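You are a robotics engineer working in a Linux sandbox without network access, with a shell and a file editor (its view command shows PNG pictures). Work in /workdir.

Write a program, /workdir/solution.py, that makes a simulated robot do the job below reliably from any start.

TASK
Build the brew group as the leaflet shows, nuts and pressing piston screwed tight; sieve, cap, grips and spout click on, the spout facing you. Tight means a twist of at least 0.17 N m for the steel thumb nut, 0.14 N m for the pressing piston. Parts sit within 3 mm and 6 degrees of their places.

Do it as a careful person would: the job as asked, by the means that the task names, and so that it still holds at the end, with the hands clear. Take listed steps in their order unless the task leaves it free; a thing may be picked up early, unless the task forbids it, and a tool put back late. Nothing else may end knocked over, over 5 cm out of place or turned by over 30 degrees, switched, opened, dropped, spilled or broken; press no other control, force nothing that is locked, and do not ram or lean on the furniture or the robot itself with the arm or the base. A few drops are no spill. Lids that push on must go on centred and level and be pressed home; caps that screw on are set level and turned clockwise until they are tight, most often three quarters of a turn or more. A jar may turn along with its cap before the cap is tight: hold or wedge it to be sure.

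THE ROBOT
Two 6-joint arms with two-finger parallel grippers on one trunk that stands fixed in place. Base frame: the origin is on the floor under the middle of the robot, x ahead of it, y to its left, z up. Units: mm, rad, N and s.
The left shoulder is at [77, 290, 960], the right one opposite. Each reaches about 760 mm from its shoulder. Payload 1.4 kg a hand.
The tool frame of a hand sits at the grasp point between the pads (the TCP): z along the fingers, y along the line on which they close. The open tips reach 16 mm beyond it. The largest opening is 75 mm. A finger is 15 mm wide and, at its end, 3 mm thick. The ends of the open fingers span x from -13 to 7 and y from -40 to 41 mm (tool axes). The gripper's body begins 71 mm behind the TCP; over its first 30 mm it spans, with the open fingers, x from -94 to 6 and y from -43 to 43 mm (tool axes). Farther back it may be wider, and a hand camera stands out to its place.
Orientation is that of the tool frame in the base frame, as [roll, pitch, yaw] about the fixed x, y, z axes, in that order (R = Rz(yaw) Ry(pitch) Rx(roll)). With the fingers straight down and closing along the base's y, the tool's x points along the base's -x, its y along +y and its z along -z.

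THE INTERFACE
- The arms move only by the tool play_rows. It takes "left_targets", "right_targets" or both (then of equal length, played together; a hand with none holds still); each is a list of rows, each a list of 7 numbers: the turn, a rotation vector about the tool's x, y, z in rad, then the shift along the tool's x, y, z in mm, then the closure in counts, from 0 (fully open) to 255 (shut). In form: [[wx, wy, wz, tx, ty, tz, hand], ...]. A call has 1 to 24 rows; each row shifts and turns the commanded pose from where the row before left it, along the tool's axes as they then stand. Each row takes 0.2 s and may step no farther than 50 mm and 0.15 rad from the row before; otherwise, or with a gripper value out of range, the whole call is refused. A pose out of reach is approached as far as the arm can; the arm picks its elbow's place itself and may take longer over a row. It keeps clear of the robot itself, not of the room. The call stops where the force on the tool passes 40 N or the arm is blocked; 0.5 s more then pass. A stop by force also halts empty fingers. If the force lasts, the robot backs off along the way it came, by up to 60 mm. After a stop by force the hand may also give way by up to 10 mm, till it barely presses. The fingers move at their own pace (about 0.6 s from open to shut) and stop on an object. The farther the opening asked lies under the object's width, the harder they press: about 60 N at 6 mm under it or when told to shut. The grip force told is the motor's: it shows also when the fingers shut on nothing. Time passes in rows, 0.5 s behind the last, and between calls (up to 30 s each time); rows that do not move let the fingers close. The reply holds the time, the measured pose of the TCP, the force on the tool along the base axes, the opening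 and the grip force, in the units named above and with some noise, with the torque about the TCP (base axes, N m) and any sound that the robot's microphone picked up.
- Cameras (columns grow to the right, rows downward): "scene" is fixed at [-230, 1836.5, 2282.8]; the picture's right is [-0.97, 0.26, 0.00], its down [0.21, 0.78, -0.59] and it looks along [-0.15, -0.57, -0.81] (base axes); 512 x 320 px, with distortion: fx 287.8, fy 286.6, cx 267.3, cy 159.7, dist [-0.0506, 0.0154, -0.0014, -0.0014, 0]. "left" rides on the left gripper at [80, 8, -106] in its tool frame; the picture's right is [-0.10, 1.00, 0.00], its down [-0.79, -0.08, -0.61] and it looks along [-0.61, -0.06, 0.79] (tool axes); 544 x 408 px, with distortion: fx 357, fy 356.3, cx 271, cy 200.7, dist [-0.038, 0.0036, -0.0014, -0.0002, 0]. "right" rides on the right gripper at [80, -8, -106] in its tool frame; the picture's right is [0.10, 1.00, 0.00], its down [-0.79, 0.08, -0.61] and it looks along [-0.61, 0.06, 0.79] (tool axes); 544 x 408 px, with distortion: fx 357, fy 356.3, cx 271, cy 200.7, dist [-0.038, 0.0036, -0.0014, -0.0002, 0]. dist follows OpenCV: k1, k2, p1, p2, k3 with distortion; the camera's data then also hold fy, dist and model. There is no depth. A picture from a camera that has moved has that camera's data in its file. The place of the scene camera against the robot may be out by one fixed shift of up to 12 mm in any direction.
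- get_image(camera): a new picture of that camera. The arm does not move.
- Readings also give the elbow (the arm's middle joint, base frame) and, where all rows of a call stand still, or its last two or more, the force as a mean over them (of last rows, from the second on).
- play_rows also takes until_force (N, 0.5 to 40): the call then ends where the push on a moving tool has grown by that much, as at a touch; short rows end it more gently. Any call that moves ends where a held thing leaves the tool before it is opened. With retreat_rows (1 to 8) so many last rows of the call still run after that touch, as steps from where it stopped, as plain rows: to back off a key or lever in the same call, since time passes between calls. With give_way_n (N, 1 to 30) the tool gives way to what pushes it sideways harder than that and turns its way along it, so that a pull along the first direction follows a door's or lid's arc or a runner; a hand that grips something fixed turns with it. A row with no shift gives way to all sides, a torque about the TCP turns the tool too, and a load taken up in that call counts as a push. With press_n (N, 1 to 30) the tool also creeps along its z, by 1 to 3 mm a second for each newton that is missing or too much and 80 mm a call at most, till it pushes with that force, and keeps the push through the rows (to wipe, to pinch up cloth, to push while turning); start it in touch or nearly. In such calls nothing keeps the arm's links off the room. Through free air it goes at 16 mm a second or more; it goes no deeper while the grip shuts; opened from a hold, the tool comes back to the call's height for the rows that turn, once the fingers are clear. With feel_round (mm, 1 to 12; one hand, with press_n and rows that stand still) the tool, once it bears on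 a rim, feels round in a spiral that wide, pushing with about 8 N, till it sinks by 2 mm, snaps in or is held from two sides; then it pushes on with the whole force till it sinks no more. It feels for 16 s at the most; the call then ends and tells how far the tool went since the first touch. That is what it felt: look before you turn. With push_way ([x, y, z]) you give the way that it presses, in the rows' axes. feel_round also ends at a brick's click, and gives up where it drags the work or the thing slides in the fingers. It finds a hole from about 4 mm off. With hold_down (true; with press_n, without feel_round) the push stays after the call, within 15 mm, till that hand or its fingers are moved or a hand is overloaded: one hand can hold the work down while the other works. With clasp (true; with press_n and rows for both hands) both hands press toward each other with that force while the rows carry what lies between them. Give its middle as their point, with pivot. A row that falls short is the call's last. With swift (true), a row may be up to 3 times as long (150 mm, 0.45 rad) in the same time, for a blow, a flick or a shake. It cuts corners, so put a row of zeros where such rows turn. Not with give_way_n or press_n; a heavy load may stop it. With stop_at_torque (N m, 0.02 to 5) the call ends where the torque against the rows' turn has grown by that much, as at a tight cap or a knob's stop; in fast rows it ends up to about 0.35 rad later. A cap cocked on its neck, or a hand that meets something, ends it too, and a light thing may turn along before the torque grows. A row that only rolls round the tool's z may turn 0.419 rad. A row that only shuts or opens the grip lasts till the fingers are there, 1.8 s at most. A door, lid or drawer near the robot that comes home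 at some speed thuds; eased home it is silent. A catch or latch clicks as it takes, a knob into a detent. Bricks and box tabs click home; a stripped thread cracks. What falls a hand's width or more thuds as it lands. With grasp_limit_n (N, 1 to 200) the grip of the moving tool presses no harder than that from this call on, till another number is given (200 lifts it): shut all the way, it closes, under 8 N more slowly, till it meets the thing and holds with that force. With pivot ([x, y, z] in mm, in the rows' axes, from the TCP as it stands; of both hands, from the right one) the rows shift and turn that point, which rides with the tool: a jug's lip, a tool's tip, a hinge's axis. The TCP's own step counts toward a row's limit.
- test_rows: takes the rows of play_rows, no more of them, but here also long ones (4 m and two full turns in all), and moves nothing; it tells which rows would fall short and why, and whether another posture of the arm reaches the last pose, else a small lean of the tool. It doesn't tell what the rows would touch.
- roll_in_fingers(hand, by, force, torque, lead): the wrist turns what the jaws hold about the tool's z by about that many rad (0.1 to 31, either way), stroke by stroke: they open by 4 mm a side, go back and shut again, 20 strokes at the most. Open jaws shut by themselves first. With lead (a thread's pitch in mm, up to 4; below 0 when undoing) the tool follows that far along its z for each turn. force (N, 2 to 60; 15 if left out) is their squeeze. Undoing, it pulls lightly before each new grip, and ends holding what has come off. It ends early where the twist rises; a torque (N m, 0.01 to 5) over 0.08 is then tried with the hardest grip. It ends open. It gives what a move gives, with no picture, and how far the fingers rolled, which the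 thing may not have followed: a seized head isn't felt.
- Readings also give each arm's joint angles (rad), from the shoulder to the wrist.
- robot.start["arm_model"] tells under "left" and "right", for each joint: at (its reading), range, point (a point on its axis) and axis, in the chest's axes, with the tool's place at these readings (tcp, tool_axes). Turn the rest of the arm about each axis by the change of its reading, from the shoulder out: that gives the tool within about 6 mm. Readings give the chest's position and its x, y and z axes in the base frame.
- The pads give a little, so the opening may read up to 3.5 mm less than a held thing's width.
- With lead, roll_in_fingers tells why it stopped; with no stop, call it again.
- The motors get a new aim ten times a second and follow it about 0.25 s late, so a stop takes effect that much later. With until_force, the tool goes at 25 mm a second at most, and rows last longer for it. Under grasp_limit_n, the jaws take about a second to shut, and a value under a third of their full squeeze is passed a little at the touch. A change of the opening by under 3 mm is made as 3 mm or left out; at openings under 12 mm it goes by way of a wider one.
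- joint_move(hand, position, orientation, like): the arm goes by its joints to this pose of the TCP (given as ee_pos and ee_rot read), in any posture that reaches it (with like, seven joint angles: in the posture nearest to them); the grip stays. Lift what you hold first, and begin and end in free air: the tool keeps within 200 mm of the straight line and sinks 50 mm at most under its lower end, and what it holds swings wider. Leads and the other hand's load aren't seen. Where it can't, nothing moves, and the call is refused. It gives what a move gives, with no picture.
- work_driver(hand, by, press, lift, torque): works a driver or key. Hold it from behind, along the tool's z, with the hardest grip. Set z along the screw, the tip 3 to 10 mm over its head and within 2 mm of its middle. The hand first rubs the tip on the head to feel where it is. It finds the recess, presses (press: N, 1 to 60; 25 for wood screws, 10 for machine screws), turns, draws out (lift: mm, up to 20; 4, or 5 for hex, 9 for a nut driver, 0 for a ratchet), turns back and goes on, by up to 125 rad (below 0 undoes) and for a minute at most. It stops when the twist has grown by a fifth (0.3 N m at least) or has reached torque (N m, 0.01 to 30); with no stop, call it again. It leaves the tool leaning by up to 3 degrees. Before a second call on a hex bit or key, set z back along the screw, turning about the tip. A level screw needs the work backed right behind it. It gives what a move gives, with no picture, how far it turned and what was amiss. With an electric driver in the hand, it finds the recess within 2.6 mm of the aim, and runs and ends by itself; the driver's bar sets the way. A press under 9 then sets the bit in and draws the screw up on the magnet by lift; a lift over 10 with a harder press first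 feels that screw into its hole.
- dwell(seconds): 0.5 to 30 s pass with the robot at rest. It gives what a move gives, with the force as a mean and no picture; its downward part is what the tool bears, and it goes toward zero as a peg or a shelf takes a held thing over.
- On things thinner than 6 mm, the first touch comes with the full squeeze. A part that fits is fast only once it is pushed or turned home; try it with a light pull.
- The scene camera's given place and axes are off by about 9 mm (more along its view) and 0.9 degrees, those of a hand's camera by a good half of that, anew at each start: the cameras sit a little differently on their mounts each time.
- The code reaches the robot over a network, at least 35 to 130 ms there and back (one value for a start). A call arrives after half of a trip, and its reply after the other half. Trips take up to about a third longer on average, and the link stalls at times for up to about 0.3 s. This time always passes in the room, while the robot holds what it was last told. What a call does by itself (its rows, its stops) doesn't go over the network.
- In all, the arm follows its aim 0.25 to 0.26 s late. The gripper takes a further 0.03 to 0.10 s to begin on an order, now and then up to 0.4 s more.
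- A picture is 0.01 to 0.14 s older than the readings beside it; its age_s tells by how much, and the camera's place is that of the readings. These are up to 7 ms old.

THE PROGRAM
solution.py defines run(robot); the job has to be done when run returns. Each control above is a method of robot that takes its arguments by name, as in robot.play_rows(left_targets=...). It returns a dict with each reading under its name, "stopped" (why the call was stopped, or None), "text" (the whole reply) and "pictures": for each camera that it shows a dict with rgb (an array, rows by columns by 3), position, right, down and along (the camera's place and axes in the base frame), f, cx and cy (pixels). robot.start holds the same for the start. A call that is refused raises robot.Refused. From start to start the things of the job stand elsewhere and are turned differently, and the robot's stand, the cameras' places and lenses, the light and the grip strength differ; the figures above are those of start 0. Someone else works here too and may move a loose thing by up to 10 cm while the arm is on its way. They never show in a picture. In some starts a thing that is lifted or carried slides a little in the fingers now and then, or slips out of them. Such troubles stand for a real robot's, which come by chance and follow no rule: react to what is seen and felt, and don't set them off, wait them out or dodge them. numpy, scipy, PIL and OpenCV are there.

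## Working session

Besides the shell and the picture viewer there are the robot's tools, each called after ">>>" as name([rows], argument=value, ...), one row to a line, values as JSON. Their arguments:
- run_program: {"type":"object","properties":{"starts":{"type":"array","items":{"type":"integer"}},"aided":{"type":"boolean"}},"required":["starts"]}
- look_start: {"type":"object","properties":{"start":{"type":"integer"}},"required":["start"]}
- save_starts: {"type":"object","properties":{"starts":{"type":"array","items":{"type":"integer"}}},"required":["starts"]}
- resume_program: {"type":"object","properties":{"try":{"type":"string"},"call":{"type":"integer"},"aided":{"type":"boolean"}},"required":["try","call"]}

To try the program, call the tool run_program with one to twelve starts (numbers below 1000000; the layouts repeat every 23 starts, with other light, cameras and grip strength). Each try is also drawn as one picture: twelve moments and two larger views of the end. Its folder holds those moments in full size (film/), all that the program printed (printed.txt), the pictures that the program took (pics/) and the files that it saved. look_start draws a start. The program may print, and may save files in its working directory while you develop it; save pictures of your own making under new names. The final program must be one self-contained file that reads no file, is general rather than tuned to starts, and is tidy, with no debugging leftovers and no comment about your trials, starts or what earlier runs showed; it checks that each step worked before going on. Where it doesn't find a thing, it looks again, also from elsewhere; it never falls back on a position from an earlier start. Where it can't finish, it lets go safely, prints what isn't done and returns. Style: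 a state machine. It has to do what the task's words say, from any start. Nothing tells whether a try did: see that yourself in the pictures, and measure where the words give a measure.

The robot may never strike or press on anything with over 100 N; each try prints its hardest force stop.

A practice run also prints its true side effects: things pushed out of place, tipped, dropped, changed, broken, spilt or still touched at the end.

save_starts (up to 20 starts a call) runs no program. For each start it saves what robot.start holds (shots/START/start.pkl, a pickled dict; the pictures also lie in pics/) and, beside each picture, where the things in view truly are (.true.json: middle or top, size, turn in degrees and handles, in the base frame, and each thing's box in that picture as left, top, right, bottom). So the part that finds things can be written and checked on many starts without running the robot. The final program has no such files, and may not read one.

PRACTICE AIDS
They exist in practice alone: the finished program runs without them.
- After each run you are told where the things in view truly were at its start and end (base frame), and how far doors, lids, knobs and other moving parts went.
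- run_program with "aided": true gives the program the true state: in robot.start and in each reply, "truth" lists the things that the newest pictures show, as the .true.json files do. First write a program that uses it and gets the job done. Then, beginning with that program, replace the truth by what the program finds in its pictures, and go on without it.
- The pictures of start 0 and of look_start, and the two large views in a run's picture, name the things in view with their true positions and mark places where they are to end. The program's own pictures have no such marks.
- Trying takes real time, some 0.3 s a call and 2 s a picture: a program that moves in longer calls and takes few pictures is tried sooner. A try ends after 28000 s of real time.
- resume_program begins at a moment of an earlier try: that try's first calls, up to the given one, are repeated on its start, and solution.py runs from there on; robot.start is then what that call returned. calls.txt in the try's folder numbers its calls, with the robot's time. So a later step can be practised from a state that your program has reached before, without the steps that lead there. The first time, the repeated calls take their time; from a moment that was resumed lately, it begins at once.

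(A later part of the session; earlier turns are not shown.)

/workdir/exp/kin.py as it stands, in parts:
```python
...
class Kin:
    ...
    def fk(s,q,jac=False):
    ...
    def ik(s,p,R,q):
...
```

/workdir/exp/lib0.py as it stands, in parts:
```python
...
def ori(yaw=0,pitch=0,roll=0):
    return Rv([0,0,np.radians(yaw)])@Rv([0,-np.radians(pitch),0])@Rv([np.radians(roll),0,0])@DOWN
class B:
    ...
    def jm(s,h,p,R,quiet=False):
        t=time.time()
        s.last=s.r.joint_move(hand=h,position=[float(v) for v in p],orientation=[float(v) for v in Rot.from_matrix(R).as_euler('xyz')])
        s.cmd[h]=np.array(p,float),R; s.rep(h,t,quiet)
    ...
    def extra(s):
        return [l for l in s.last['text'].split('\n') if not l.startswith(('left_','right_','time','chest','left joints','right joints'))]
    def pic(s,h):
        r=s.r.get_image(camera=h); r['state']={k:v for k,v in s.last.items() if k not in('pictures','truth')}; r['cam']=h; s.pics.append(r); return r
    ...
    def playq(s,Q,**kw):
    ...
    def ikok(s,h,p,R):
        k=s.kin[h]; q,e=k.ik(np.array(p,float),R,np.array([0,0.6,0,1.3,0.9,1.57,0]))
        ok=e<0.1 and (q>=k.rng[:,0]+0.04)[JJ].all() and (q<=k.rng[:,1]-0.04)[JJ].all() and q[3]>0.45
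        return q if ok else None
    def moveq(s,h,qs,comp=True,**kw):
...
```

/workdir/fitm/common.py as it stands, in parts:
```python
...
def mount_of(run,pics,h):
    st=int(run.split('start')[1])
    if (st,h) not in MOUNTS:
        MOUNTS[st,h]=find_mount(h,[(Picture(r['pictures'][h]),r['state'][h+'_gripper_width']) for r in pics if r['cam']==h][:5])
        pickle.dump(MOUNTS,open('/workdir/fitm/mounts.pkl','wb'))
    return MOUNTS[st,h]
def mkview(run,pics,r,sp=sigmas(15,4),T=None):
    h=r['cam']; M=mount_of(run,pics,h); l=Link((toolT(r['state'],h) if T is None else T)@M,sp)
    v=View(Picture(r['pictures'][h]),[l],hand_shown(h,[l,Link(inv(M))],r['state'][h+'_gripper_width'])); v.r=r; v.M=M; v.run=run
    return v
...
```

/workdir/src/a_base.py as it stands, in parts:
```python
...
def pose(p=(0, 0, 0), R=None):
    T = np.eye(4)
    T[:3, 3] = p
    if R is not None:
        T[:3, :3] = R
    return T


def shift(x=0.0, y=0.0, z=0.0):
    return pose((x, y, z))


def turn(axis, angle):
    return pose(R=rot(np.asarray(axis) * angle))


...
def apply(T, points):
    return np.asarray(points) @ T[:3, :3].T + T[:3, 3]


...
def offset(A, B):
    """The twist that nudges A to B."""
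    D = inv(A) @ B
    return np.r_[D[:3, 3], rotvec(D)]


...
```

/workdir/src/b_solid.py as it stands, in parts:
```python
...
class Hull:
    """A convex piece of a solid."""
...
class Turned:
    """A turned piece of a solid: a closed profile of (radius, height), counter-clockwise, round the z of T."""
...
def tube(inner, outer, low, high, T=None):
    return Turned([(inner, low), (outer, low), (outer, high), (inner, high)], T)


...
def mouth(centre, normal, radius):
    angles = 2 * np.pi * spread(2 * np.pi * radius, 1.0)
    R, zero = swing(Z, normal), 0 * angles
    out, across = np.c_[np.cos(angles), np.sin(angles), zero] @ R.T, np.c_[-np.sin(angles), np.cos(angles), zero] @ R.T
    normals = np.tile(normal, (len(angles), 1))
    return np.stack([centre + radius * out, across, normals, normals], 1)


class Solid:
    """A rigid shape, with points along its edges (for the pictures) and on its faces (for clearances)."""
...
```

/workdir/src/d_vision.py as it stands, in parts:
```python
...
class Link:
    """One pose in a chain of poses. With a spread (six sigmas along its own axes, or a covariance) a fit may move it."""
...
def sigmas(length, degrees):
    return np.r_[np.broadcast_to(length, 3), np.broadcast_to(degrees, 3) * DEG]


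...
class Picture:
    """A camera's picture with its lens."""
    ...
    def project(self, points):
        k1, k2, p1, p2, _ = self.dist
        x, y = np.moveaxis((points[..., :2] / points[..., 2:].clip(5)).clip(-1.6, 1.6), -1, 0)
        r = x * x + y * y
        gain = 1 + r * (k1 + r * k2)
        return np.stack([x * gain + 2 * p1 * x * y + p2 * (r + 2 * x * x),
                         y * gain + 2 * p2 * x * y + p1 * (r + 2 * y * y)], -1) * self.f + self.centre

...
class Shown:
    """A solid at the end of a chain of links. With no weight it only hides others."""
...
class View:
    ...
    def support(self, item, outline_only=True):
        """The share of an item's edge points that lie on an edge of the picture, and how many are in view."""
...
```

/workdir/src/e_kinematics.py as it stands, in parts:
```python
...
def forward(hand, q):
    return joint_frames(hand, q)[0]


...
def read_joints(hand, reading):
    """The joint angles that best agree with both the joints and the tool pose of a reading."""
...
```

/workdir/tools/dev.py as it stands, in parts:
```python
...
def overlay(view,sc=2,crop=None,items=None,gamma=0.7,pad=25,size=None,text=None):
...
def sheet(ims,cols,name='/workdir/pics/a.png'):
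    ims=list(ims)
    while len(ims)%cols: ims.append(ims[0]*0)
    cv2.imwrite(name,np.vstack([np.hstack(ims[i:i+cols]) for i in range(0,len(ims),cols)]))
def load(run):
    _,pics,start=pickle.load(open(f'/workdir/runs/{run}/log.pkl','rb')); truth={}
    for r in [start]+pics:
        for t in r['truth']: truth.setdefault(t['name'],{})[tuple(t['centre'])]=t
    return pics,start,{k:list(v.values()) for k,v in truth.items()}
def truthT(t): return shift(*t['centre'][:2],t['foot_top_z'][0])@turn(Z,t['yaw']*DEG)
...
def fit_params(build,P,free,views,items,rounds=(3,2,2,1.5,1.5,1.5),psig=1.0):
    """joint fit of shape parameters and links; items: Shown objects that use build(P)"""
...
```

View /workdir/pics/a.png

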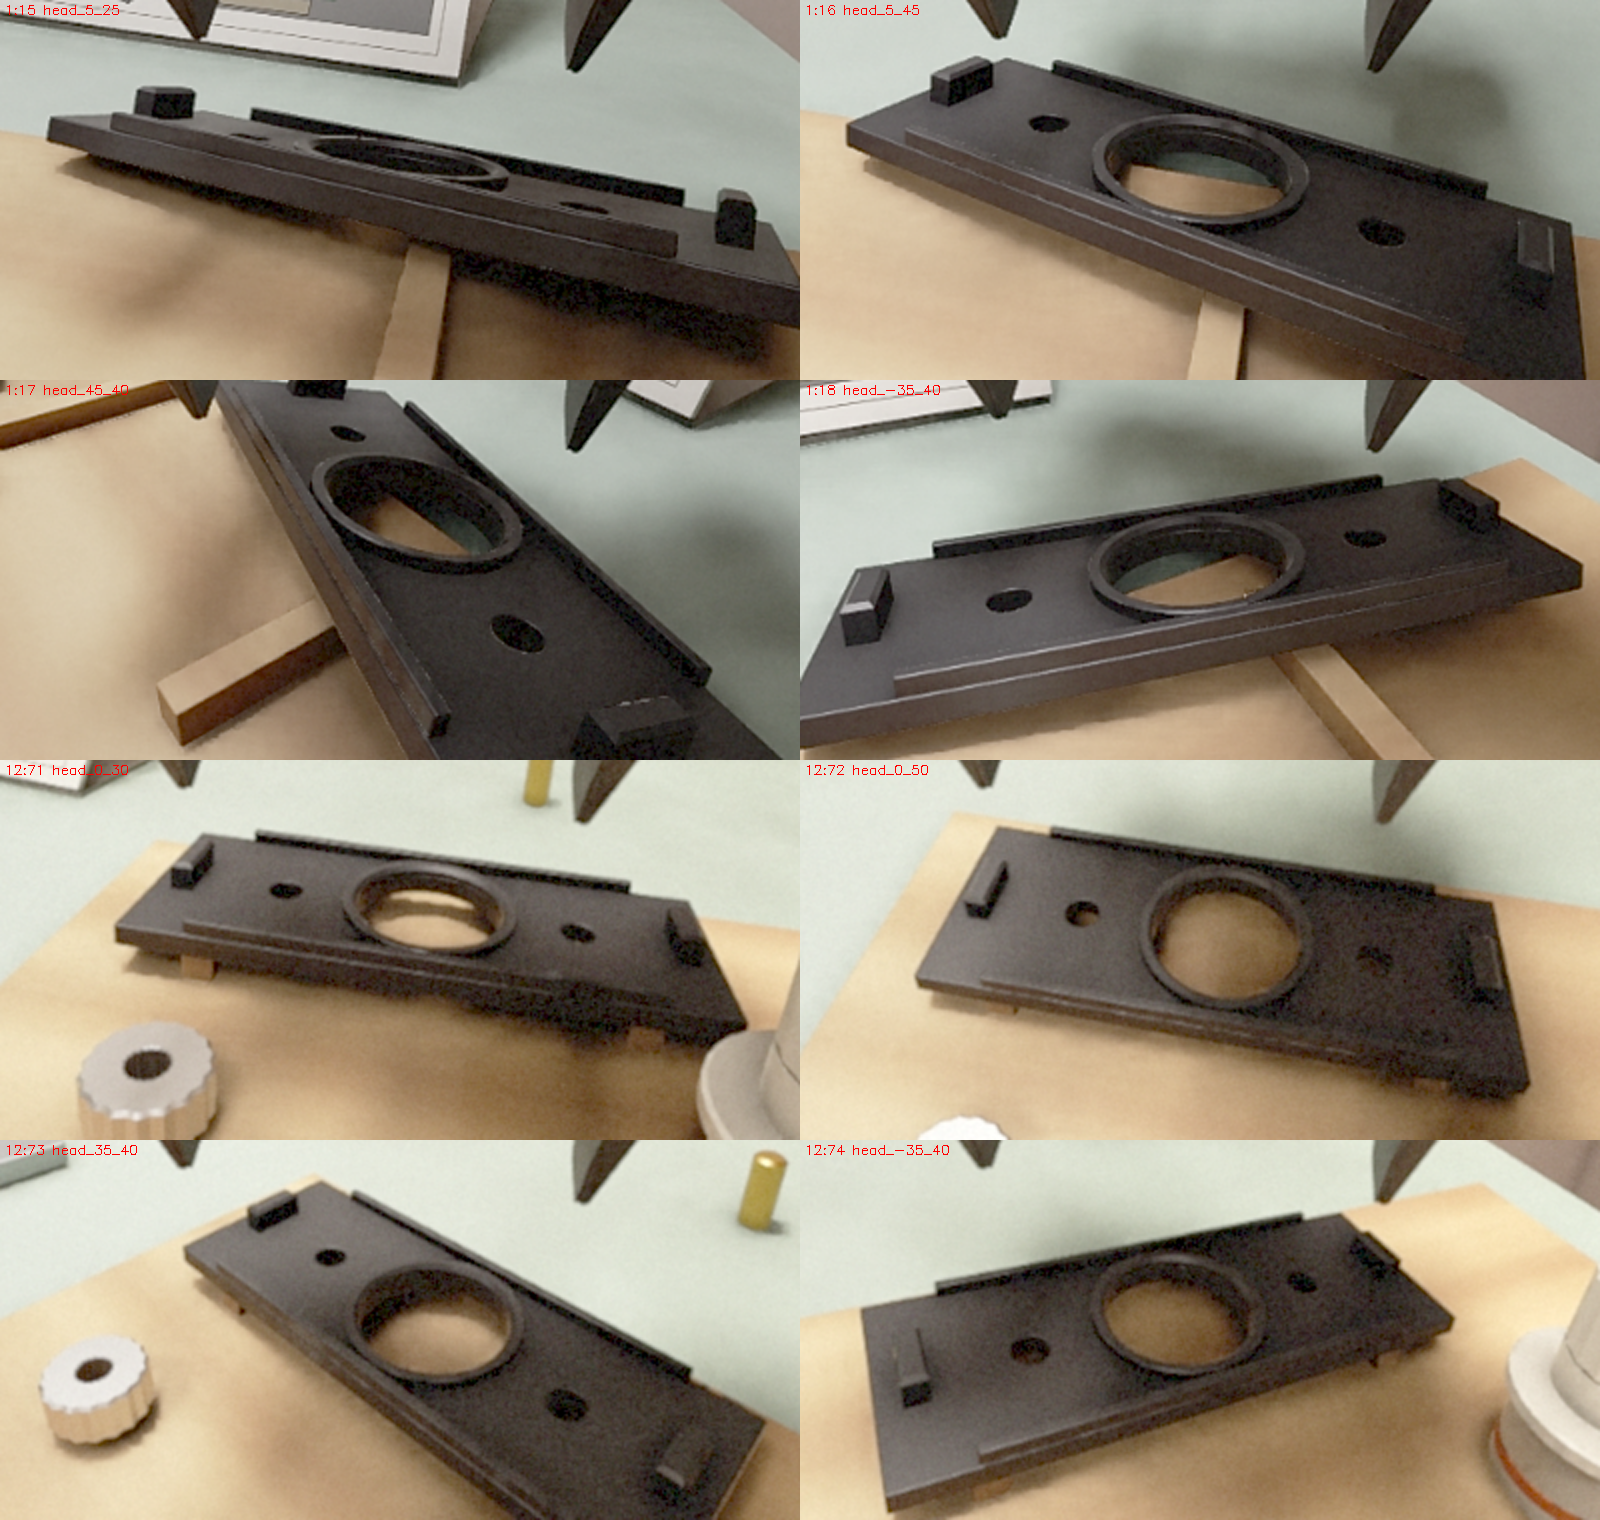

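```bash
cd /workdir/fitm && cat > parts.py <<'EOF'
from common import *
from scipy.optimize import least_squares
def armT(h,q,x): return shift(*x[6:9])@pose(SHOULDERS[h])@pose(R=rot(np.r_[x[9:11],0]/1000))@pose(-SHOULDERS[h])@forward(h,q+x[:6]/1000)
CAL={}
for st in (1,12):
    D=pickle.load(open(f'cal{st}.pkl','rb'))
    for h in HANDS:
        d=[x for x in D if x['h']==h]; x0=np.r_[0,20,np.zeros(8),-20]
        CAL[st,h]=least_squares(lambda x:np.r_[np.concatenate([offset(armT(h,o['q'],x),o['T'])/sigmas(.7,.15) for o in d]),(x-x0)/30],x0,loss='soft_l1').x
def T_(pr,T=None): return Turned(pr,T)
def O(P): return type('o',(),P)
def ej(P): p=O(P); return Solid([T_([(0,0),(p.rs-1,0),(p.rs,1),(p.rs,p.z1),(p.rn,p.z1),(p.rn,p.z2),(p.rs,p.z2),(p.rs,p.z3),(p.rf,p.z3),(p.rf,p.z4),(p.rh,p.z4),(p.rh,p.z5),(p.rt,45),(0,45)])],grain=30)
def ring(P): p=O(P); return Solid([T_([(p.ri+p.c,0),(p.ro-p.c,0),(p.ro,p.c),(p.ro,p.h-p.c),(p.ro-p.c,p.h),(p.ri+p.d,p.h),(p.ri,p.h-p.d),(p.ri,p.c)])],grain=30)
def sieve(P): p=O(P); return Solid([T_([(0,0),(p.ro-.3,0),(p.ro,.3),(p.ro,p.h-p.c),(p.ro-p.c,p.h),(0,p.h)])],grain=30)
def cyl(P):
    p=O(P); return Solid([T_([(p.ri,0),(p.ro,0),(p.ro,p.z1),(p.rr,p.z1),(p.rr,p.h-.8),(p.rr-.8,p.h),(p.rc,p.h),(p.ri,p.z2)])]+[x for s in(1,-1) for x in(tube(p.ei,p.eo,p.e0,p.eh,shift(s*p.ex)),box((s*22,s*34),(-p.w,p.w),(p.e0,p.eh)))],grain=30)
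ALONG=turn(X,-np.pi/2)
def pin(P): p=O(P); return Solid([T_([(0,-30),(p.r1-1,-30),(p.r1,-29),(p.r1,p.z1),(p.r2,p.z1),(p.r2,p.z2),(p.r3,p.z2),(p.r3,p.z3-1.2),(p.r3-1,p.z3),(0,p.z3)],ALONG)],grain=30)
def cap(P): p=O(P); return Solid([T_([(0,10),(p.ri,10),(p.ri,1.5),(p.rc,0),(p.ro,0),(p.ro,p.z1),(p.ro-1.5,p.z2),(p.rn,p.z2),(p.rn,p.h-1),(p.rn-1,p.h),(0,p.h)])],grain=30)
def pp(P): p=O(P); return Solid([T_([(0,0),(p.r1-1,0),(p.r1,1),(p.r1,p.z1),(p.rf,p.z1),(p.rf,p.z2),(p.r2,p.z2),(p.r2,p.z3),(p.r3,p.z3+.3),(p.r3,p.h),(p.rc,p.h),(p.ri,p.h-1),(p.ri,40),(0,40)])],grain=30)
def plunger(P): p=O(P); return Solid([T_([(0,0),(p.r-p.c0,0),(p.r,p.c0),(p.r,p.h-p.c1),(p.r-p.c1,p.h),(0,p.h)])],grain=30)
def nut(P): p=O(P); return Solid([T_([(p.ri,0),(p.r1,0),(p.r1,p.z1),(p.ro,p.z1),(p.ro,p.h-.8),(p.ro-.8,p.h),(p.ri,p.h)])],grain=30)
def frame(P): p=O(P); return Solid([box((-p.x,p.x),(-p.y,p.y),(0,p.h))],grain=30)
def plate(P):
    p=O(P); return Solid([box((-p.x,p.x),(-p.y,p.y),(p.z0,8)),tube(p.ci,p.co,8,p.cz)]+[x for s in(1,-1) for x in(box((-p.rx,p.rx),(s*p.ry0,s*p.ry1),(8,p.rz)),box((s*p.tx0,s*p.tx1),(-p.ty,p.ty),(8,p.tz)))],[mouth([s*p.hx,0,8],Z,p.hr) for s in(1,-1)],grain=30)
def grip(P): p=O(P); return Solid([box((-p.x,p.x),(-p.y,p.y),(0,p.z1)),Hull([(s*a,t*b,z) for s in(1,-1) for t in(1,-1) for a,b,z in((p.x2,p.y2,p.z1+.6),(p.x2,p.y2,p.h-1.2),(p.x2-1.2,p.y2-1.2,p.h))])],grain=30)
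def spout(P): p=O(P); return Solid([T_([(0,0),(p.r,0),(p.r,p.h-1.5),(p.r-1.5,p.h),(0,p.h)]),T_([(0,0),(p.nr,0),(p.nr,p.l-.8),(p.nr-.8,p.l),(0,p.l)],shift(z=p.nz)@turn(X,np.pi/2+p.a/30))],grain=30)
JOBS=dict(ej=(ej,dict(rs=5.75,z1=8,rn=2.6,z2=18,z3=31,rf=19,z4=35,rh=14.5,z5=43.5,rt=13),'006_start12',[5,6,7,8],'ejector piston'),
ring=(ring,dict(ri=15,ro=19.5,h=6,c=1.2,d=1),'006_start12',[12,13,16,17,18],'piston ring'),
sieve=(sieve,dict(ro=19,h=7,c=1),'006_start12',[14,15,18],'coffee sieve'),
cyl=(cyl,dict(ri=20.2,ro=24,z1=39,rr=26,h=44,rc=22,z2=42,ei=4.8,eo=8,e0=0,eh=19,ex=40,w=3),'006_start12',[9,10,11],'brew cylinder'),
pin=(pin,dict(r1=7,z1=-12,r2=4.5,z2=-2,r3=2.3,z3=30),'006_start12',[16,17,18],'locking pin'),
cap=(cap,dict(ri=6.2,rc=7.5,ro=12,z1=15,z2=16,rn=3.8,h=24),'006_start1',[5,6,7],'cap'),
pp=(pp,dict(r1=18,z1=25,rf=23,z2=28.5,r2=12.5,z3=38,r3=13,h=60,rc=7.3,ri=6.3),'006_start1',[8,9,10,11],'pressing piston'),
plunger=(plunger,dict(r=6,c0=1,c1=1,h=30),'006_start1',[11,12,8,9],'plunger'),
nut=(nut,dict(ri=4,r1=8,z1=4,ro=12.3,h=15),'006_start1',[13,14],'nut'),
frame=(frame,dict(x=3,y=26,h=106),'006_start12',[19,20,21],'frame'),
plate=(plate,dict(x=76,y=28,z0=3,ci=19,co=22,cz=10,rx=56,ry0=25.5,ry1=28,rz=11.5,tx0=65.5,tx1=70.5,ty=9,tz=14,hx=40,hr=4.7),'007_start12',[71,72,73,74],'head plate'),
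grip=(grip,dict(x=7,y=15,z1=8,x2=7,y2=15,h=14.5),'007_start12',[75,76,77],'grip'),
spout=(spout,dict(r=8,h=19,nr=4,l=32,nz=14,a=0),'006_start1',[11,12,8,9,10,13,14],'spout'))
if __name__=='__main__':
  ims=[]
  for name in sys.argv[1:] or JOBS:
    build,P,run,idx,tn=JOBS[name]; pics,start,truth=load(run); st=int(run[9:]); S=build(P)
    V=[mkview(run,pics,pics[i],sigmas(0.8,0.2),armT(pics[i]['cam'],read_joints(pics[i]['cam'],pics[i]['state']),CAL[st,pics[i]['cam']])) for i in idx]
    C=V[0].camera[0].T; aim=apply(C,[0,-40,170])
    t=min([t for k,l in truth.items() if tn in k for t in l],key=lambda t:np.linalg.norm(t['centre']-aim)); best=(-1,); rng=np.random.default_rng(0)
    L=Link(np.eye(4),sigmas(5,(.3,.3,3) if t['tilt']<1 else 8)); items=[Shown(S,[L]) for v in V]
    for v,i in zip(V,items): v.shown.append(i)
    for k in range(16):
        T=truthT(t)@turn(Z,np.pi*(k%2))
        if name=='pin': T=shift(*t['centre'])@turn(Z,t['yaw']*DEG+np.pi/2*(k%4))@turn(X,-0.25)
        if name=='spout': T=T@shift(y=12)
        L.prior=T; L.T=T@pose(rng.normal(size=3)*(k>1)*1.5)
        for v in V: v.camera[0].T=v.camera[0].prior
        fit(V,(8,6,4,3,2,2)); s=np.mean([v.support(i)[0] for v,i in zip(V,items)])
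        if s>best[0]: best=s,L.T,T,[v.camera[0].T for v in V]
    _,L.T,L.prior,Cs=best
    for v,c in zip(V,Cs): v.camera[0].T=c
    print(name,t['size'],round(best[0],2),end=' '); fit_params(build,P,list(P),V,items,(4,3,3,2,2,1.5,1.5)); print('    ',offset(L.prior,L.T)/sigmas(1,1))
    ims+=[overlay(v,crop=i,size=320,pad=8,gamma=.6,text=f'{name} {v.support(i)[0]:.2f}') for v,i in zip(V,items) if v.support(i)[1]>20][:2]
  sheet(ims,6)
EOF
time python3 parts.py
```

```text
ej [38.0, 38.0, 45.0] 0.51 rms 0.35 rs=5.86, z1=7.59, rn=2.63, z2=17.81, z3=29.17, rf=18.68, z4=33.90, rh=14.67, z5=43.48, rt=13.30
     [-1.22  2.61  0.61 -0.31 -0.02 -0.06]
ring [39.0, 39.0, 6.0] 0.66 rms 0.34 ri=15.62, ro=19.54, h=4.05, c=-0.01, d=0.03
     [-0.29 -1.2  -2.43  0.06  0.03  0.24]
sieve [38.0, 38.0, 7.0] 0.76 rms 0.32 ro=18.82, h=6.01, c=0.02
     [-0.08 -3.55 -1.97  0.25  0.29 -0.03]
cyl [96.0, 52.0, 44.0] 0.71 rms 0.27 ri=19.78, ro=23.55, z1=38.63, rr=25.96, h=43.82, rc=22.79, z2=40.77, ei=4.66, eo=7.93, e0=-0.03, eh=19.54, ex=40.02, w=1.93
     [ 0.25  1.19  0.96 -0.12 -0.2   0.76]
pin [14.0, 60.0, 14.0] 0.46 rms 0.48 r1=6.95, z1=-10.91, r2=4.31, z2=0.23?, r3=1.63, z3=31.21?
     [-2.01  2.61 -1.84  0.23  0.    0.88]
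cap [24.0, 24.0, 24.0] 0.72 rms 0.30 ri=6.20?, rc=7.50?, ro=11.90, z1=13.66, z2=14.69, rn=3.86, h=23.63
     [ 0.16 -4.93  0.75  0.13 -0.05 -0.02]
pp [46.0, 46.0, 60.0] 0.52 rms 0.36 r1=19.10, z1=25.53, rf=23.02, z2=28.80, r2=13.61, z3=39.09, r3=13.88, h=59.04, rc=6.34, ri=6.28?
     [ 0.67 -3.19  0.95  0.2  -0.32 -0.04]
plunger [12.0, 12.0, 30.0] 0.75 rms 0.24 r=5.82, c0=0.27?, c1=1.39, h=29.56?
     [-2.36 -3.5   1.97 -0.08 -0.09  0.02]
nut [25.0, 25.0, 15.0] 0.58 rms 0.32 ri=4.25, r1=7.92?, z1=4.60?, ro=12.31, h=14.90?
     [-0.74  2.55  0.35  0.08 -0.04 -0.01]
frame [6.0, 52.0, 106.0] 0.83 rms 0.27 x=2.84, y=25.82, h=103.95?
     [-1.92 -0.03  0.86  0.23  0.05  0.41]
plate [152.0, 56.0, 14.0] 0.57 rms 0.27 x=76.62, y=28.23, z0=2.94, ci=20.08, co=22.78, cz=10.06, rx=58.52, ry0=27.99?, ry1=27.81?, rz=11.99, tx0=64.80, tx1=70.85, ty=8.17, tz=15.51, hx=40.47, hr=4.69
     [-1.11 -3.87 -1.69 -0.23  0.05  0.52]
grip [14.0, 30.0, 15.0] 0.55 rms 0.44 x=6.29, y=14.90, z1=7.69, x2=6.45, y2=14.71, h=13.81
     [-4.25  2.21  2.89  0.56 10.99  1.9 ]Traceback (most recent call last):
  File "/workdir/fitm/parts.py", line 47, in <module>
    t=min([t for k,l in truth.items() if tn in k for t in l],key=lambda t:np.linalg.norm(t['centre']-aim)); best=(-1,); rng=np.random.default_rng(0)
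ValueError: min() iterable argument is empty

real	0m20.637s
user	0m20.422s
sys	0m0.170s
```

View /workdir/pics/a.png

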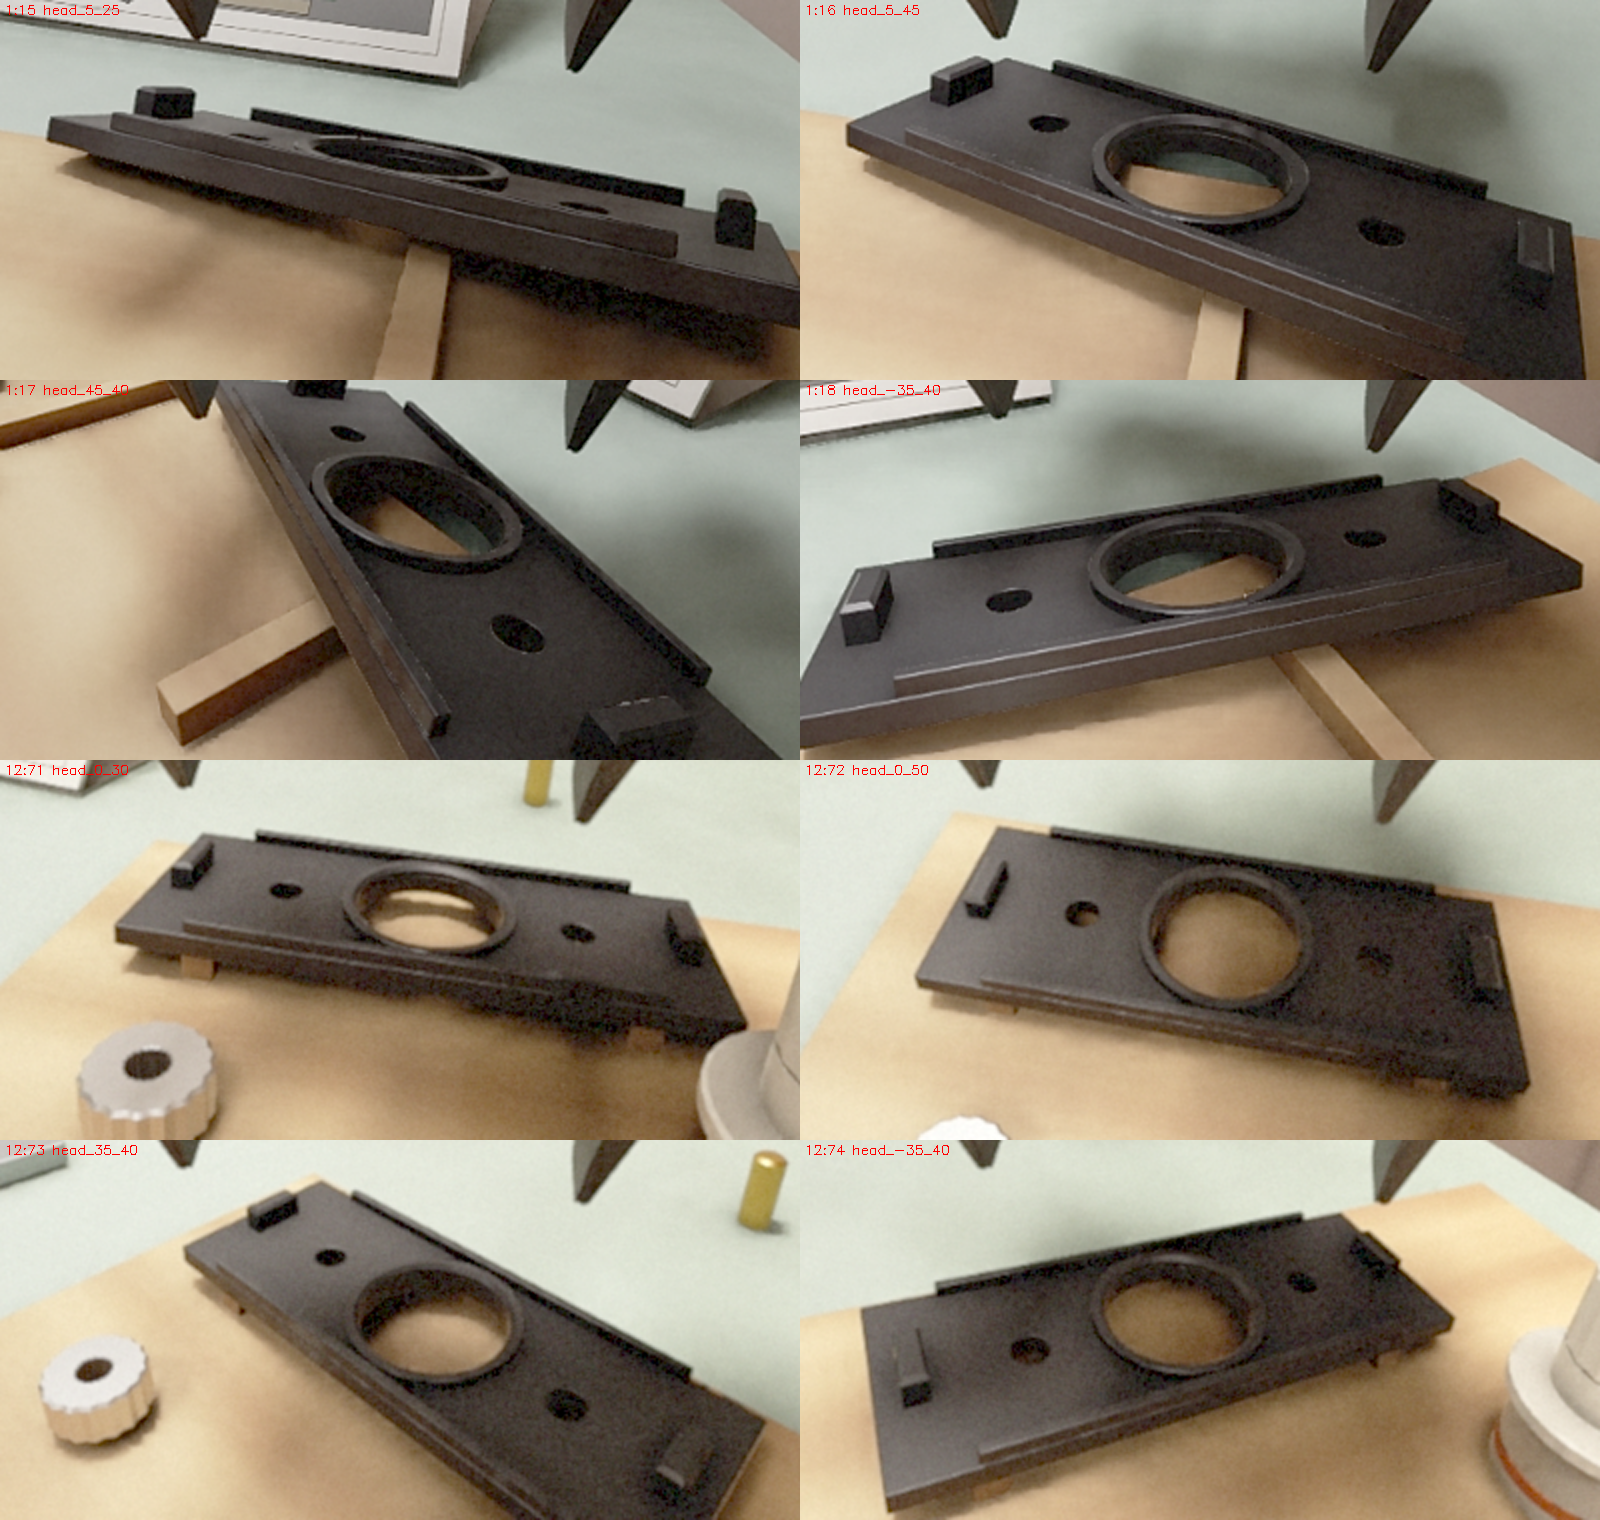

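```bash
cd /workdir/fitm && python3 - <<'EOF'
s=open('parts.py').read()
s=s.replace("'006_start1',[11,12,8,9,10,13,14],'spout'","'006_start5',[5,7,4,6],'spout'")
s=s.replace("def T_(","""pics,start,truth=load('006_start5'); d=[]
B=Solid([box((-135,135),(-145,145),(0,8))],spacing=3,grain=50)
t=[l for k,l in truth.items() if 'spout' in k][0][0]; g=[l for k,l in truth.items() if k=='grip' or k.endswith(' grip')][0]
def px(i,u,v,k): return np.array([543.5-177-(u-275.7*k)/1.45,407.5-218-(v-552)/1.45])
sp=apply(truthT(t),[0,12,19]); sp2=apply(truthT(t),[0,-12,19]); gp=min([apply(truthT(x),[0,0,15]) for x in g],key=lambda p:np.linalg.norm(p-sp))
obs=[(4,0,(85,802),(44,748)),(5,1,(376,761),(340,683)),(6,2,(747,809),(625,812)),(7,3,(885,727),(954,694))]
rr=[least_squares(lambda x:np.r_[np.concatenate([(Picture(pics[i]['pictures']['right']).project(apply(inv(armT('right',read_joints('right',pics[i]['state']),x)@mount_of('006_start5',pics,'right')),np.array([s_,gp])))-[px(i,*a,k),px(i,*b,k)]).ravel() for i,k,a,b in obs]),(x-x0)/30],x0) for s_ in(sp,sp2)]
CAL[5,'right']=min(rr,key=lambda r:r.cost).x
def T_(""",1)
s=s.replace("turn(X,-0.25)","turn(X,-0.3)").replace("z1=-12,r2=4.5,z2=-2","z1=-11,r2=4.5,z2=-1")
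open('parts.py','w').write(s)
EOF
python3 parts.py ej ring sieve cyl pin cap pp nut plunger plate grip spout | grep -A1 -E '^(spout|pin)'
```

```text
pin [14.0, 60.0, 14.0] 0.49 rms 0.52 r1=6.81, z1=-10.59, r2=4.42, z2=0.14?, r3=1.31, z3=31.43?
     [-1.8   2.74 -1.81  2.44  0.15  0.37]
--
spout [16.0, 40.0, 19.0] 0.77 rms 0.34 r=7.71, h=18.99?, nr=3.98, l=31.64, nz=14.13?, a=-0.27?
     [-0.79 -0.27  1.7   0.02  0.22  1.07]
```

View /workdir/pics/a.png

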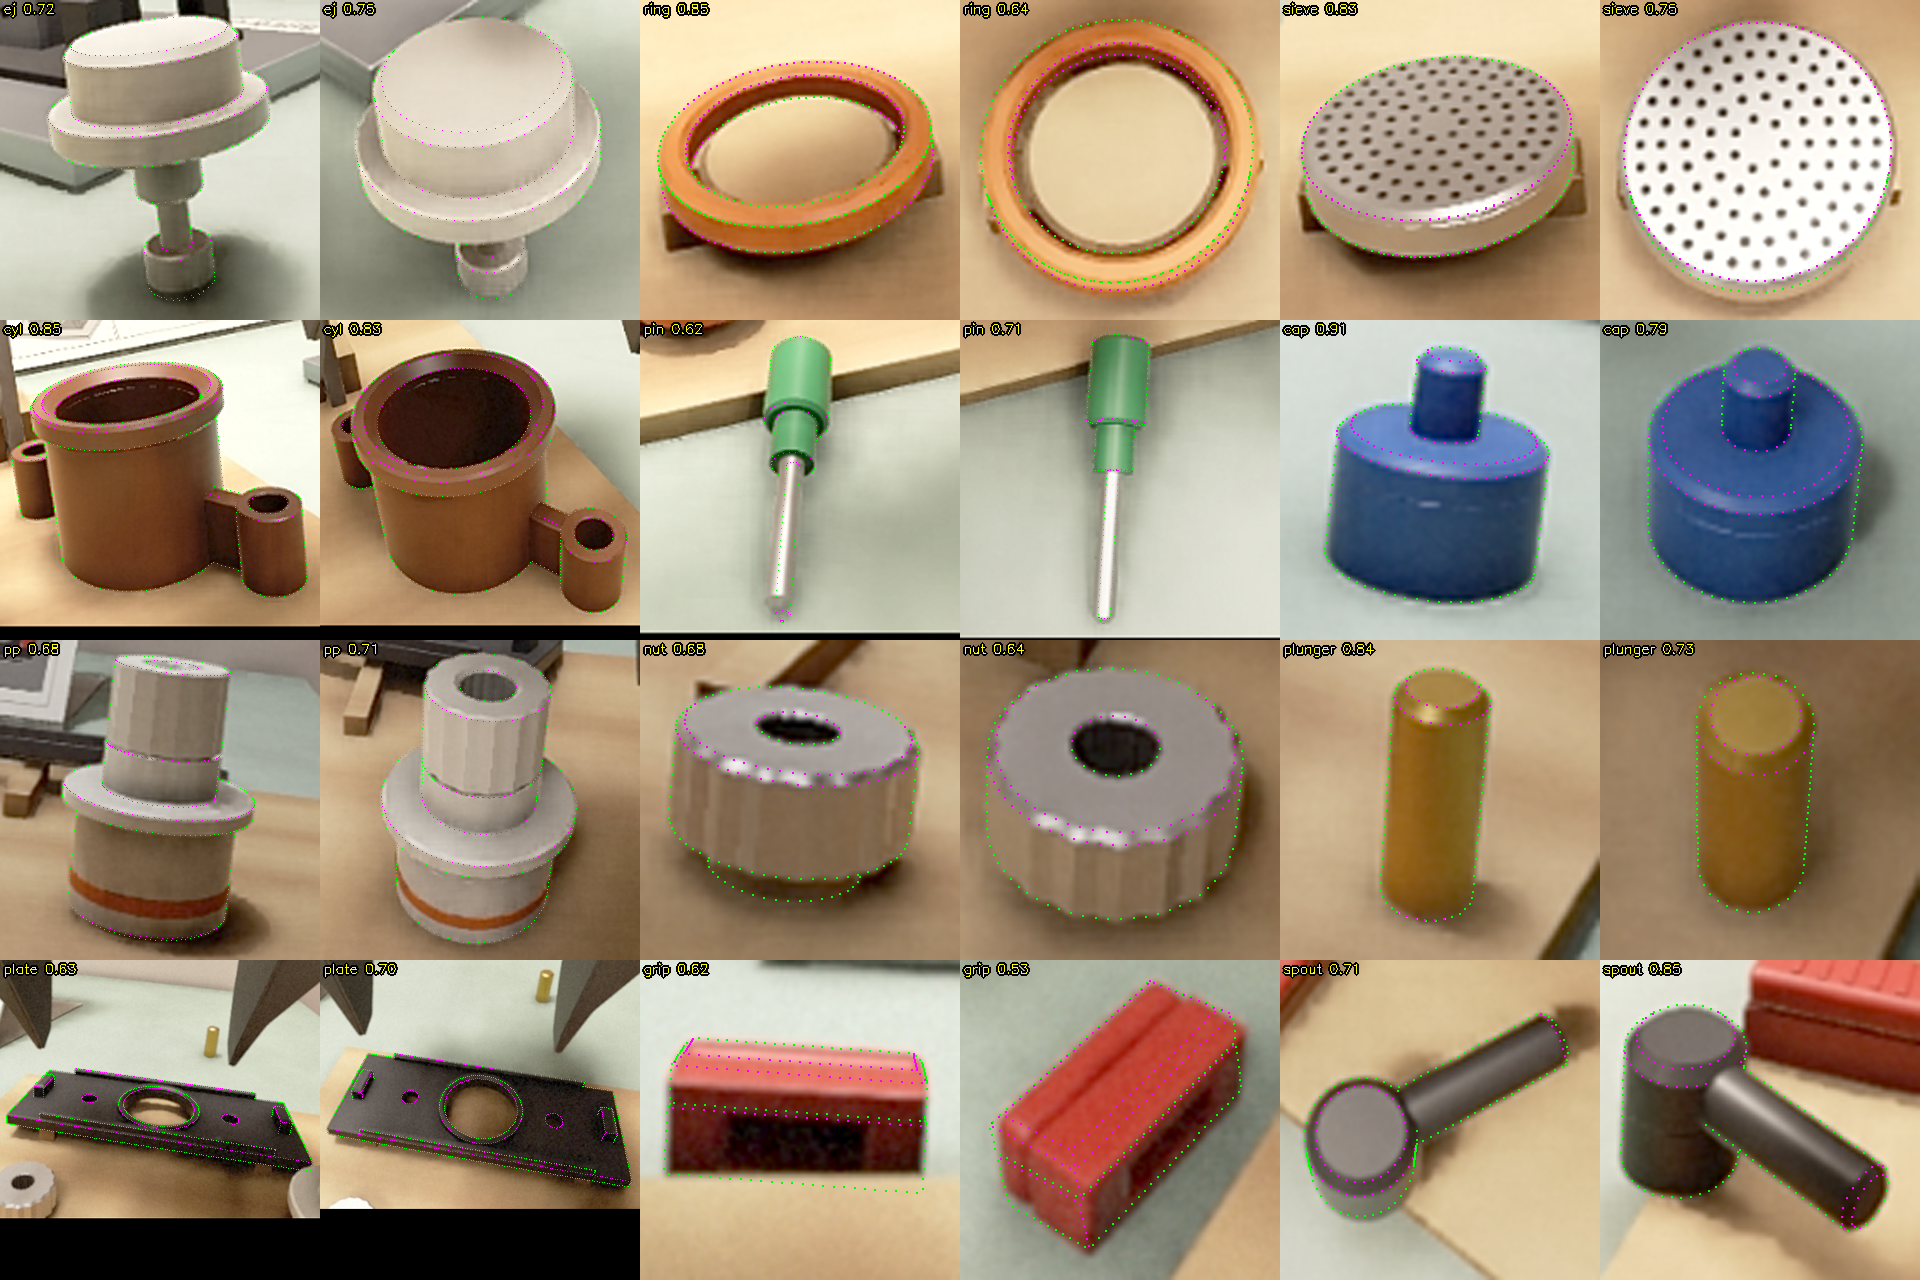

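```bash
cd /workdir && cat solution.py; tail -5 runs/007_start12/calls.txt | cut -c1-200; head -3 runs/008_start12/calls.txt | cut -c1-200; grep -n "rod" -B3 -A12 runs/007_start12/solution.py | tail -30
```

```text
import sys; sys.path.insert(0,'/workdir/exp')
from lib0 import *
def run(robot):
  sys.stdout=open('out.txt','w',buffering=1)
  b=B(robot); h='right'
  def setgrip(h,c):
        b.grip[h]=c; b.last=robot.play_rows(**{h+'_targets':[[0]*6+[c]]*2})
  b.jm(h,*b.pose(h),quiet=True)
  R=ori(34,50); rod=np.array([446,-38,815.]); v=np.array([np.cos(.6),np.sin(.6),0])
  b.moveq(h,[b.ikok(h,rod-60*v+[0,0,80],R),b.ikok(h,rod-60*v,R),b.ikok(h,rod,R)])
  setgrip(h,255)
  def show(t): print(t,b.last['time'],b.last[h+'_ee_pos'],b.last[h+'_contact_force'],b.last[h+'_ft_torque'],((b.q(h)-q0)*1000).round()[JJ],b.last['stopped'],b.extra() if not b.last['stopped'] else '')
  K=np.array([80,80,1,80,10,10,10.])
  for d,top in (([0,0,-1],30),([0,0,1],30),([-0.83,-0.56,0],30)):
    b.jm(h,*b.pose(h),quiet=True); q0=b.q(h); p0,R0,J,_,_=b.kin[h].fk(q0,True)
    for f in range(3,top+1,3):
        F=np.array(d)*f; b.playq({h:[q0+J[:3].T@F/1000/K]})
        show((f,(b.cmd[h][0]-b.pose(h)[0]).round()))
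        if b.last['stopped'] or np.linalg.norm(b.pose(h)[0]-p0)>25: break
  for d,fs in (([0,0,-1],(10,25)),([0,0,1],(6,10,14,18)),([0.83,0.56,0],(6,10,14,18,24))):
    for f in fs:
        b.jm(h,*b.pose(h),quiet=True); q0=b.q(h); p0,R0=b.pose(h)
        b.last=robot.play_rows(right_targets=[[0]*6+[255]]*12,press_n=f,push_way=[float(x) for x in R0.T@d])
        show(('press',d,f))
        b.last=robot.dwell(seconds=0.5); show('  after')
        if np.linalg.norm(b.pose(h)[0]-p0)>12:
            if d[2]>0: b.jm(h,p0-[0,0,15],R0)
            break
  setgrip(h,0)
200 315.5 s joint_move
201 316.5 s play_rows
202 317.4 s joint_move
203 319.0 s play_rows
204 319.2 s get_image
1 0.8 s joint_move
2 6.1 s play_rows
3 7.7 s play_rows
37-        h='right'
38-        for az,el in ((0,30),(0,50),(35,40),(-35,40)): b.view(h,[591,-290,763],az,el,200,off=20,tag='head',zmin=835)
39-        for az,el in ((80,25),(-100,45),(20,50),(50,20)): b.view(h,[391,-174,747],az,el,150,tag='grip')
40:        R=ori(34,50); rod=np.array([446,-38,835.]); v=np.array([np.cos(.6),np.sin(.6),0])
41:        b.moveq(h,[b.ikok(h,rod-60*v+[0,0,80],R),b.ikok(h,rod-60*v,R),b.ikok(h,rod,R)]); b.pic(h)['tag']='rod'
42:        setgrip(h,255); b.pic(h)['tag']='rod'; print(b.last[h+'_gripper_width'],b.last[h+'_grasp_force'])
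43-        K=np.array([80,80,1,80,10,10,10.]); q0=b.q(h); J=b.kin[h].fk(q0,True)[2]
44-        for F in ([0,0,-5],[0,0,-10],[0,0,-20],[0,0,0],[0,0,5],[0,0,10],[0,0,15],[0,0,20],[0,0,25],[0,0,0],[-5,0,0],[-10,0,0],[-15,0,0],[-20,0,0],[0,0,0]):
45-            b.moveq(h,[q0+J[:3].T@F/1000/K],comp=False)
46-            print(F,b.last[h+'_ee_pos'],b.last[h+'_contact_force'],b.last[h+'_ft_torque'],((b.q(h)-q0)*1000).round(),(J.T@np.r_[np.array(b.last[h+'_contact_force'])/1000,b.last[h+'_ft_torque']])[JJ].round(1),(J[:3].T@F/1000)[JJ].round(1))
47:        setgrip(h,0); b.pic(h)['tag']='rod'
48-  finally: b.save()
```

```bash
cd /workdir && cat > solution.py <<'EOF'
import sys; sys.path.insert(0,'/workdir/exp')
from lib0 import *
def run(robot):
  sys.stdout=open('out.txt','w',buffering=1)
  b=B(robot); h='right'
  def setgrip(h,c):
        b.grip[h]=c; b.last=robot.play_rows(**{h+'_targets':[[0]*6+[c]]*2})
  t=[t for t in robot.start['truth'] if t['name']=='brew group base'][0]; a=np.radians(t['yaw'])
  rod=min([np.r_[np.array(t['centre'][:2])+s*40*np.array([np.cos(a),np.sin(a)]),820] for s in (1,-1)],key=lambda p:np.hypot(p[0]-60,p[1]+300))
  az=np.arctan2(rod[1]+300,rod[0]-60); R=ori(np.degrees(az),50); v=np.array([np.cos(az),np.sin(az),0])
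  b.moveq(h,[b.ikok(h,rod-60*v+[0,0,80],R),b.ikok(h,rod-60*v,R),b.ikok(h,rod+8*v,R)])
  setgrip(h,255); b.pic(h)
  K=np.array([80,80,1,80,10,10,10.])
  for k in range(4):
    b.jm(h,*b.pose(h),quiet=True); q0=b.q(h); p0,R0,J,_,_=b.kin[h].fk(q0,True); path=[]
    for f,s in [(.25,0),(.5,0),(.75,0)]+[(1,s) for s in np.linspace(0,45,12)]+[(1,45),(.75,45),(.5,45),(.25,45),(0,45)]:
        q=b.kin[h].ik(p0+[-s,0,0],R0,q0)[0]; path.append(q+J[:3].T@(f*np.array([-12,0,10]))/1000/K)
    b.playq({h:path}); print(b.last[h+'_ee_pos']-p0,b.last[h+'_gripper_width'],b.last['stopped'],b.extra(),[(t['centre'],t['yaw'],t['tilt']) for t in b.pic(h)['truth'] if t['name']=='brew group base'])
  setgrip(h,0); p,R=b.pose(h); b.jm(h,p-40*v+[0,0,110],R)
EOF
```

```text
(no output)
```

>>> run_program(starts=[1], aided=true)

```text
start 1: the program ran to its end; ended at 30 s after 17 calls; force stops 0; side effects: none; picture: runs/009_start1/film.png
truly, at the start (base frame, mm): brew group base middle [570.0, 60.0, 810.0], turned -83.0 degrees; ejector piston middle [414.0, 240.0, 770.0], turned 176.0 degrees; locking pin middle [346.0, 317.0, 755.0], turned 102.0 degrees; piston ring middle [369.0, 368.0, 758.0], turned -91.0 degrees; brew cylinder middle [488.0, 246.0, 770.0], turned 91.0 degrees; long spring middle [459.0, 362.0, 777.0], turned -91.0 degrees; side frame middle [564.0, 356.0, 801.0], turned -91.0 degrees; long spring middle [460.0, 422.0, 777.0], turned -91.0 degrees; side frame middle [563.0, 266.0, 801.0], turned -91.0 degrees; head plate middle [626.0, -251.0, 759.0], turned -103.0 degrees; valve plunger middle [516.0, -364.0, 763.0], turned 3.0 degrees; coffee sieve middle [370.0, 438.0, 758.0], turned -91.0 degrees; steel thumb nut middle [535.0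, -172.0, 755.0], turned -14.0 degrees; steel thumb nut middle [557.0, -112.0, 755.0], turned -163.0 degrees; pressing piston middle [509.0, -309.0, 778.0], turned -23.0 degrees; valve cap middle [401.0, -51.0, 752.0], turned 144.0 degrees
truly, at the end (base frame, mm): brew group base middle [441.0, 44.0, 810.0], turned -145.0 degrees; ejector piston middle [414.0, 240.0, 770.0], turned 176.0 degrees; locking pin middle [346.0, 317.0, 755.0], turned 102.0 degrees; piston ring middle [369.0, 368.0, 758.0], turned -91.0 degrees; brew cylinder middle [488.0, 246.0, 770.0], turned 91.0 degrees; long spring middle [459.0, 362.0, 777.0], turned -91.0 degrees; side frame middle [564.0, 356.0, 801.0], turned -91.0 degrees; long spring middle [460.0, 422.0, 777.0], turned -91.0 degrees; side frame middle [563.0, 266.0, 801.0], turned -91.0 degrees; head plate middle [626.0, -251.0, 759.0], turned -103.0 degrees; valve plunger middle [516.0, -364.0, 763.0], turned 3.0 degrees; coffee sieve middle [370.0, 438.0, 758.0], turned -91.0 degrees; steel thumb nut middle [535.0, -172.0, 755.0], turned -14.0 degrees; steel thumb nut middle [557.0, -112.0, 755.0], turned -163.0 degrees; pressing piston middle [509.0, -309.0, 778.0], turned -23.0 degrees; valve cap middle [385.0, -57.0, 752.0], turned 160.0 degrees
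```

```bash
cd /workdir && cat runs/009*/out.txt
```

```text
[-39.015  -6.741   0.459] 6.6 None [] [([543.0, 51.0, 810.0], -99.0, 0)]
[-43.346  -1.209  -0.17 ] 6.6 None [] [([511.0, 46.0, 810.0], -117.0, 0)]
[-43.979   5.633  -0.135] 6.6 None [] [([477.0, 46.0, 810.0], -134.0, 0)]
[-42.868   4.849   0.645] 6.6 None [] [([441.0, 44.0, 810.0], -145.0, 0)]
r [375.1   8.7 932. ] err [ 8.5  8.6 14.9] [ 3.  -2.9  0.7] dq [ -4. -10.  -2. -63. -14. -11.] None [-0.2, -1.1, 0.2] 1.04 []
```

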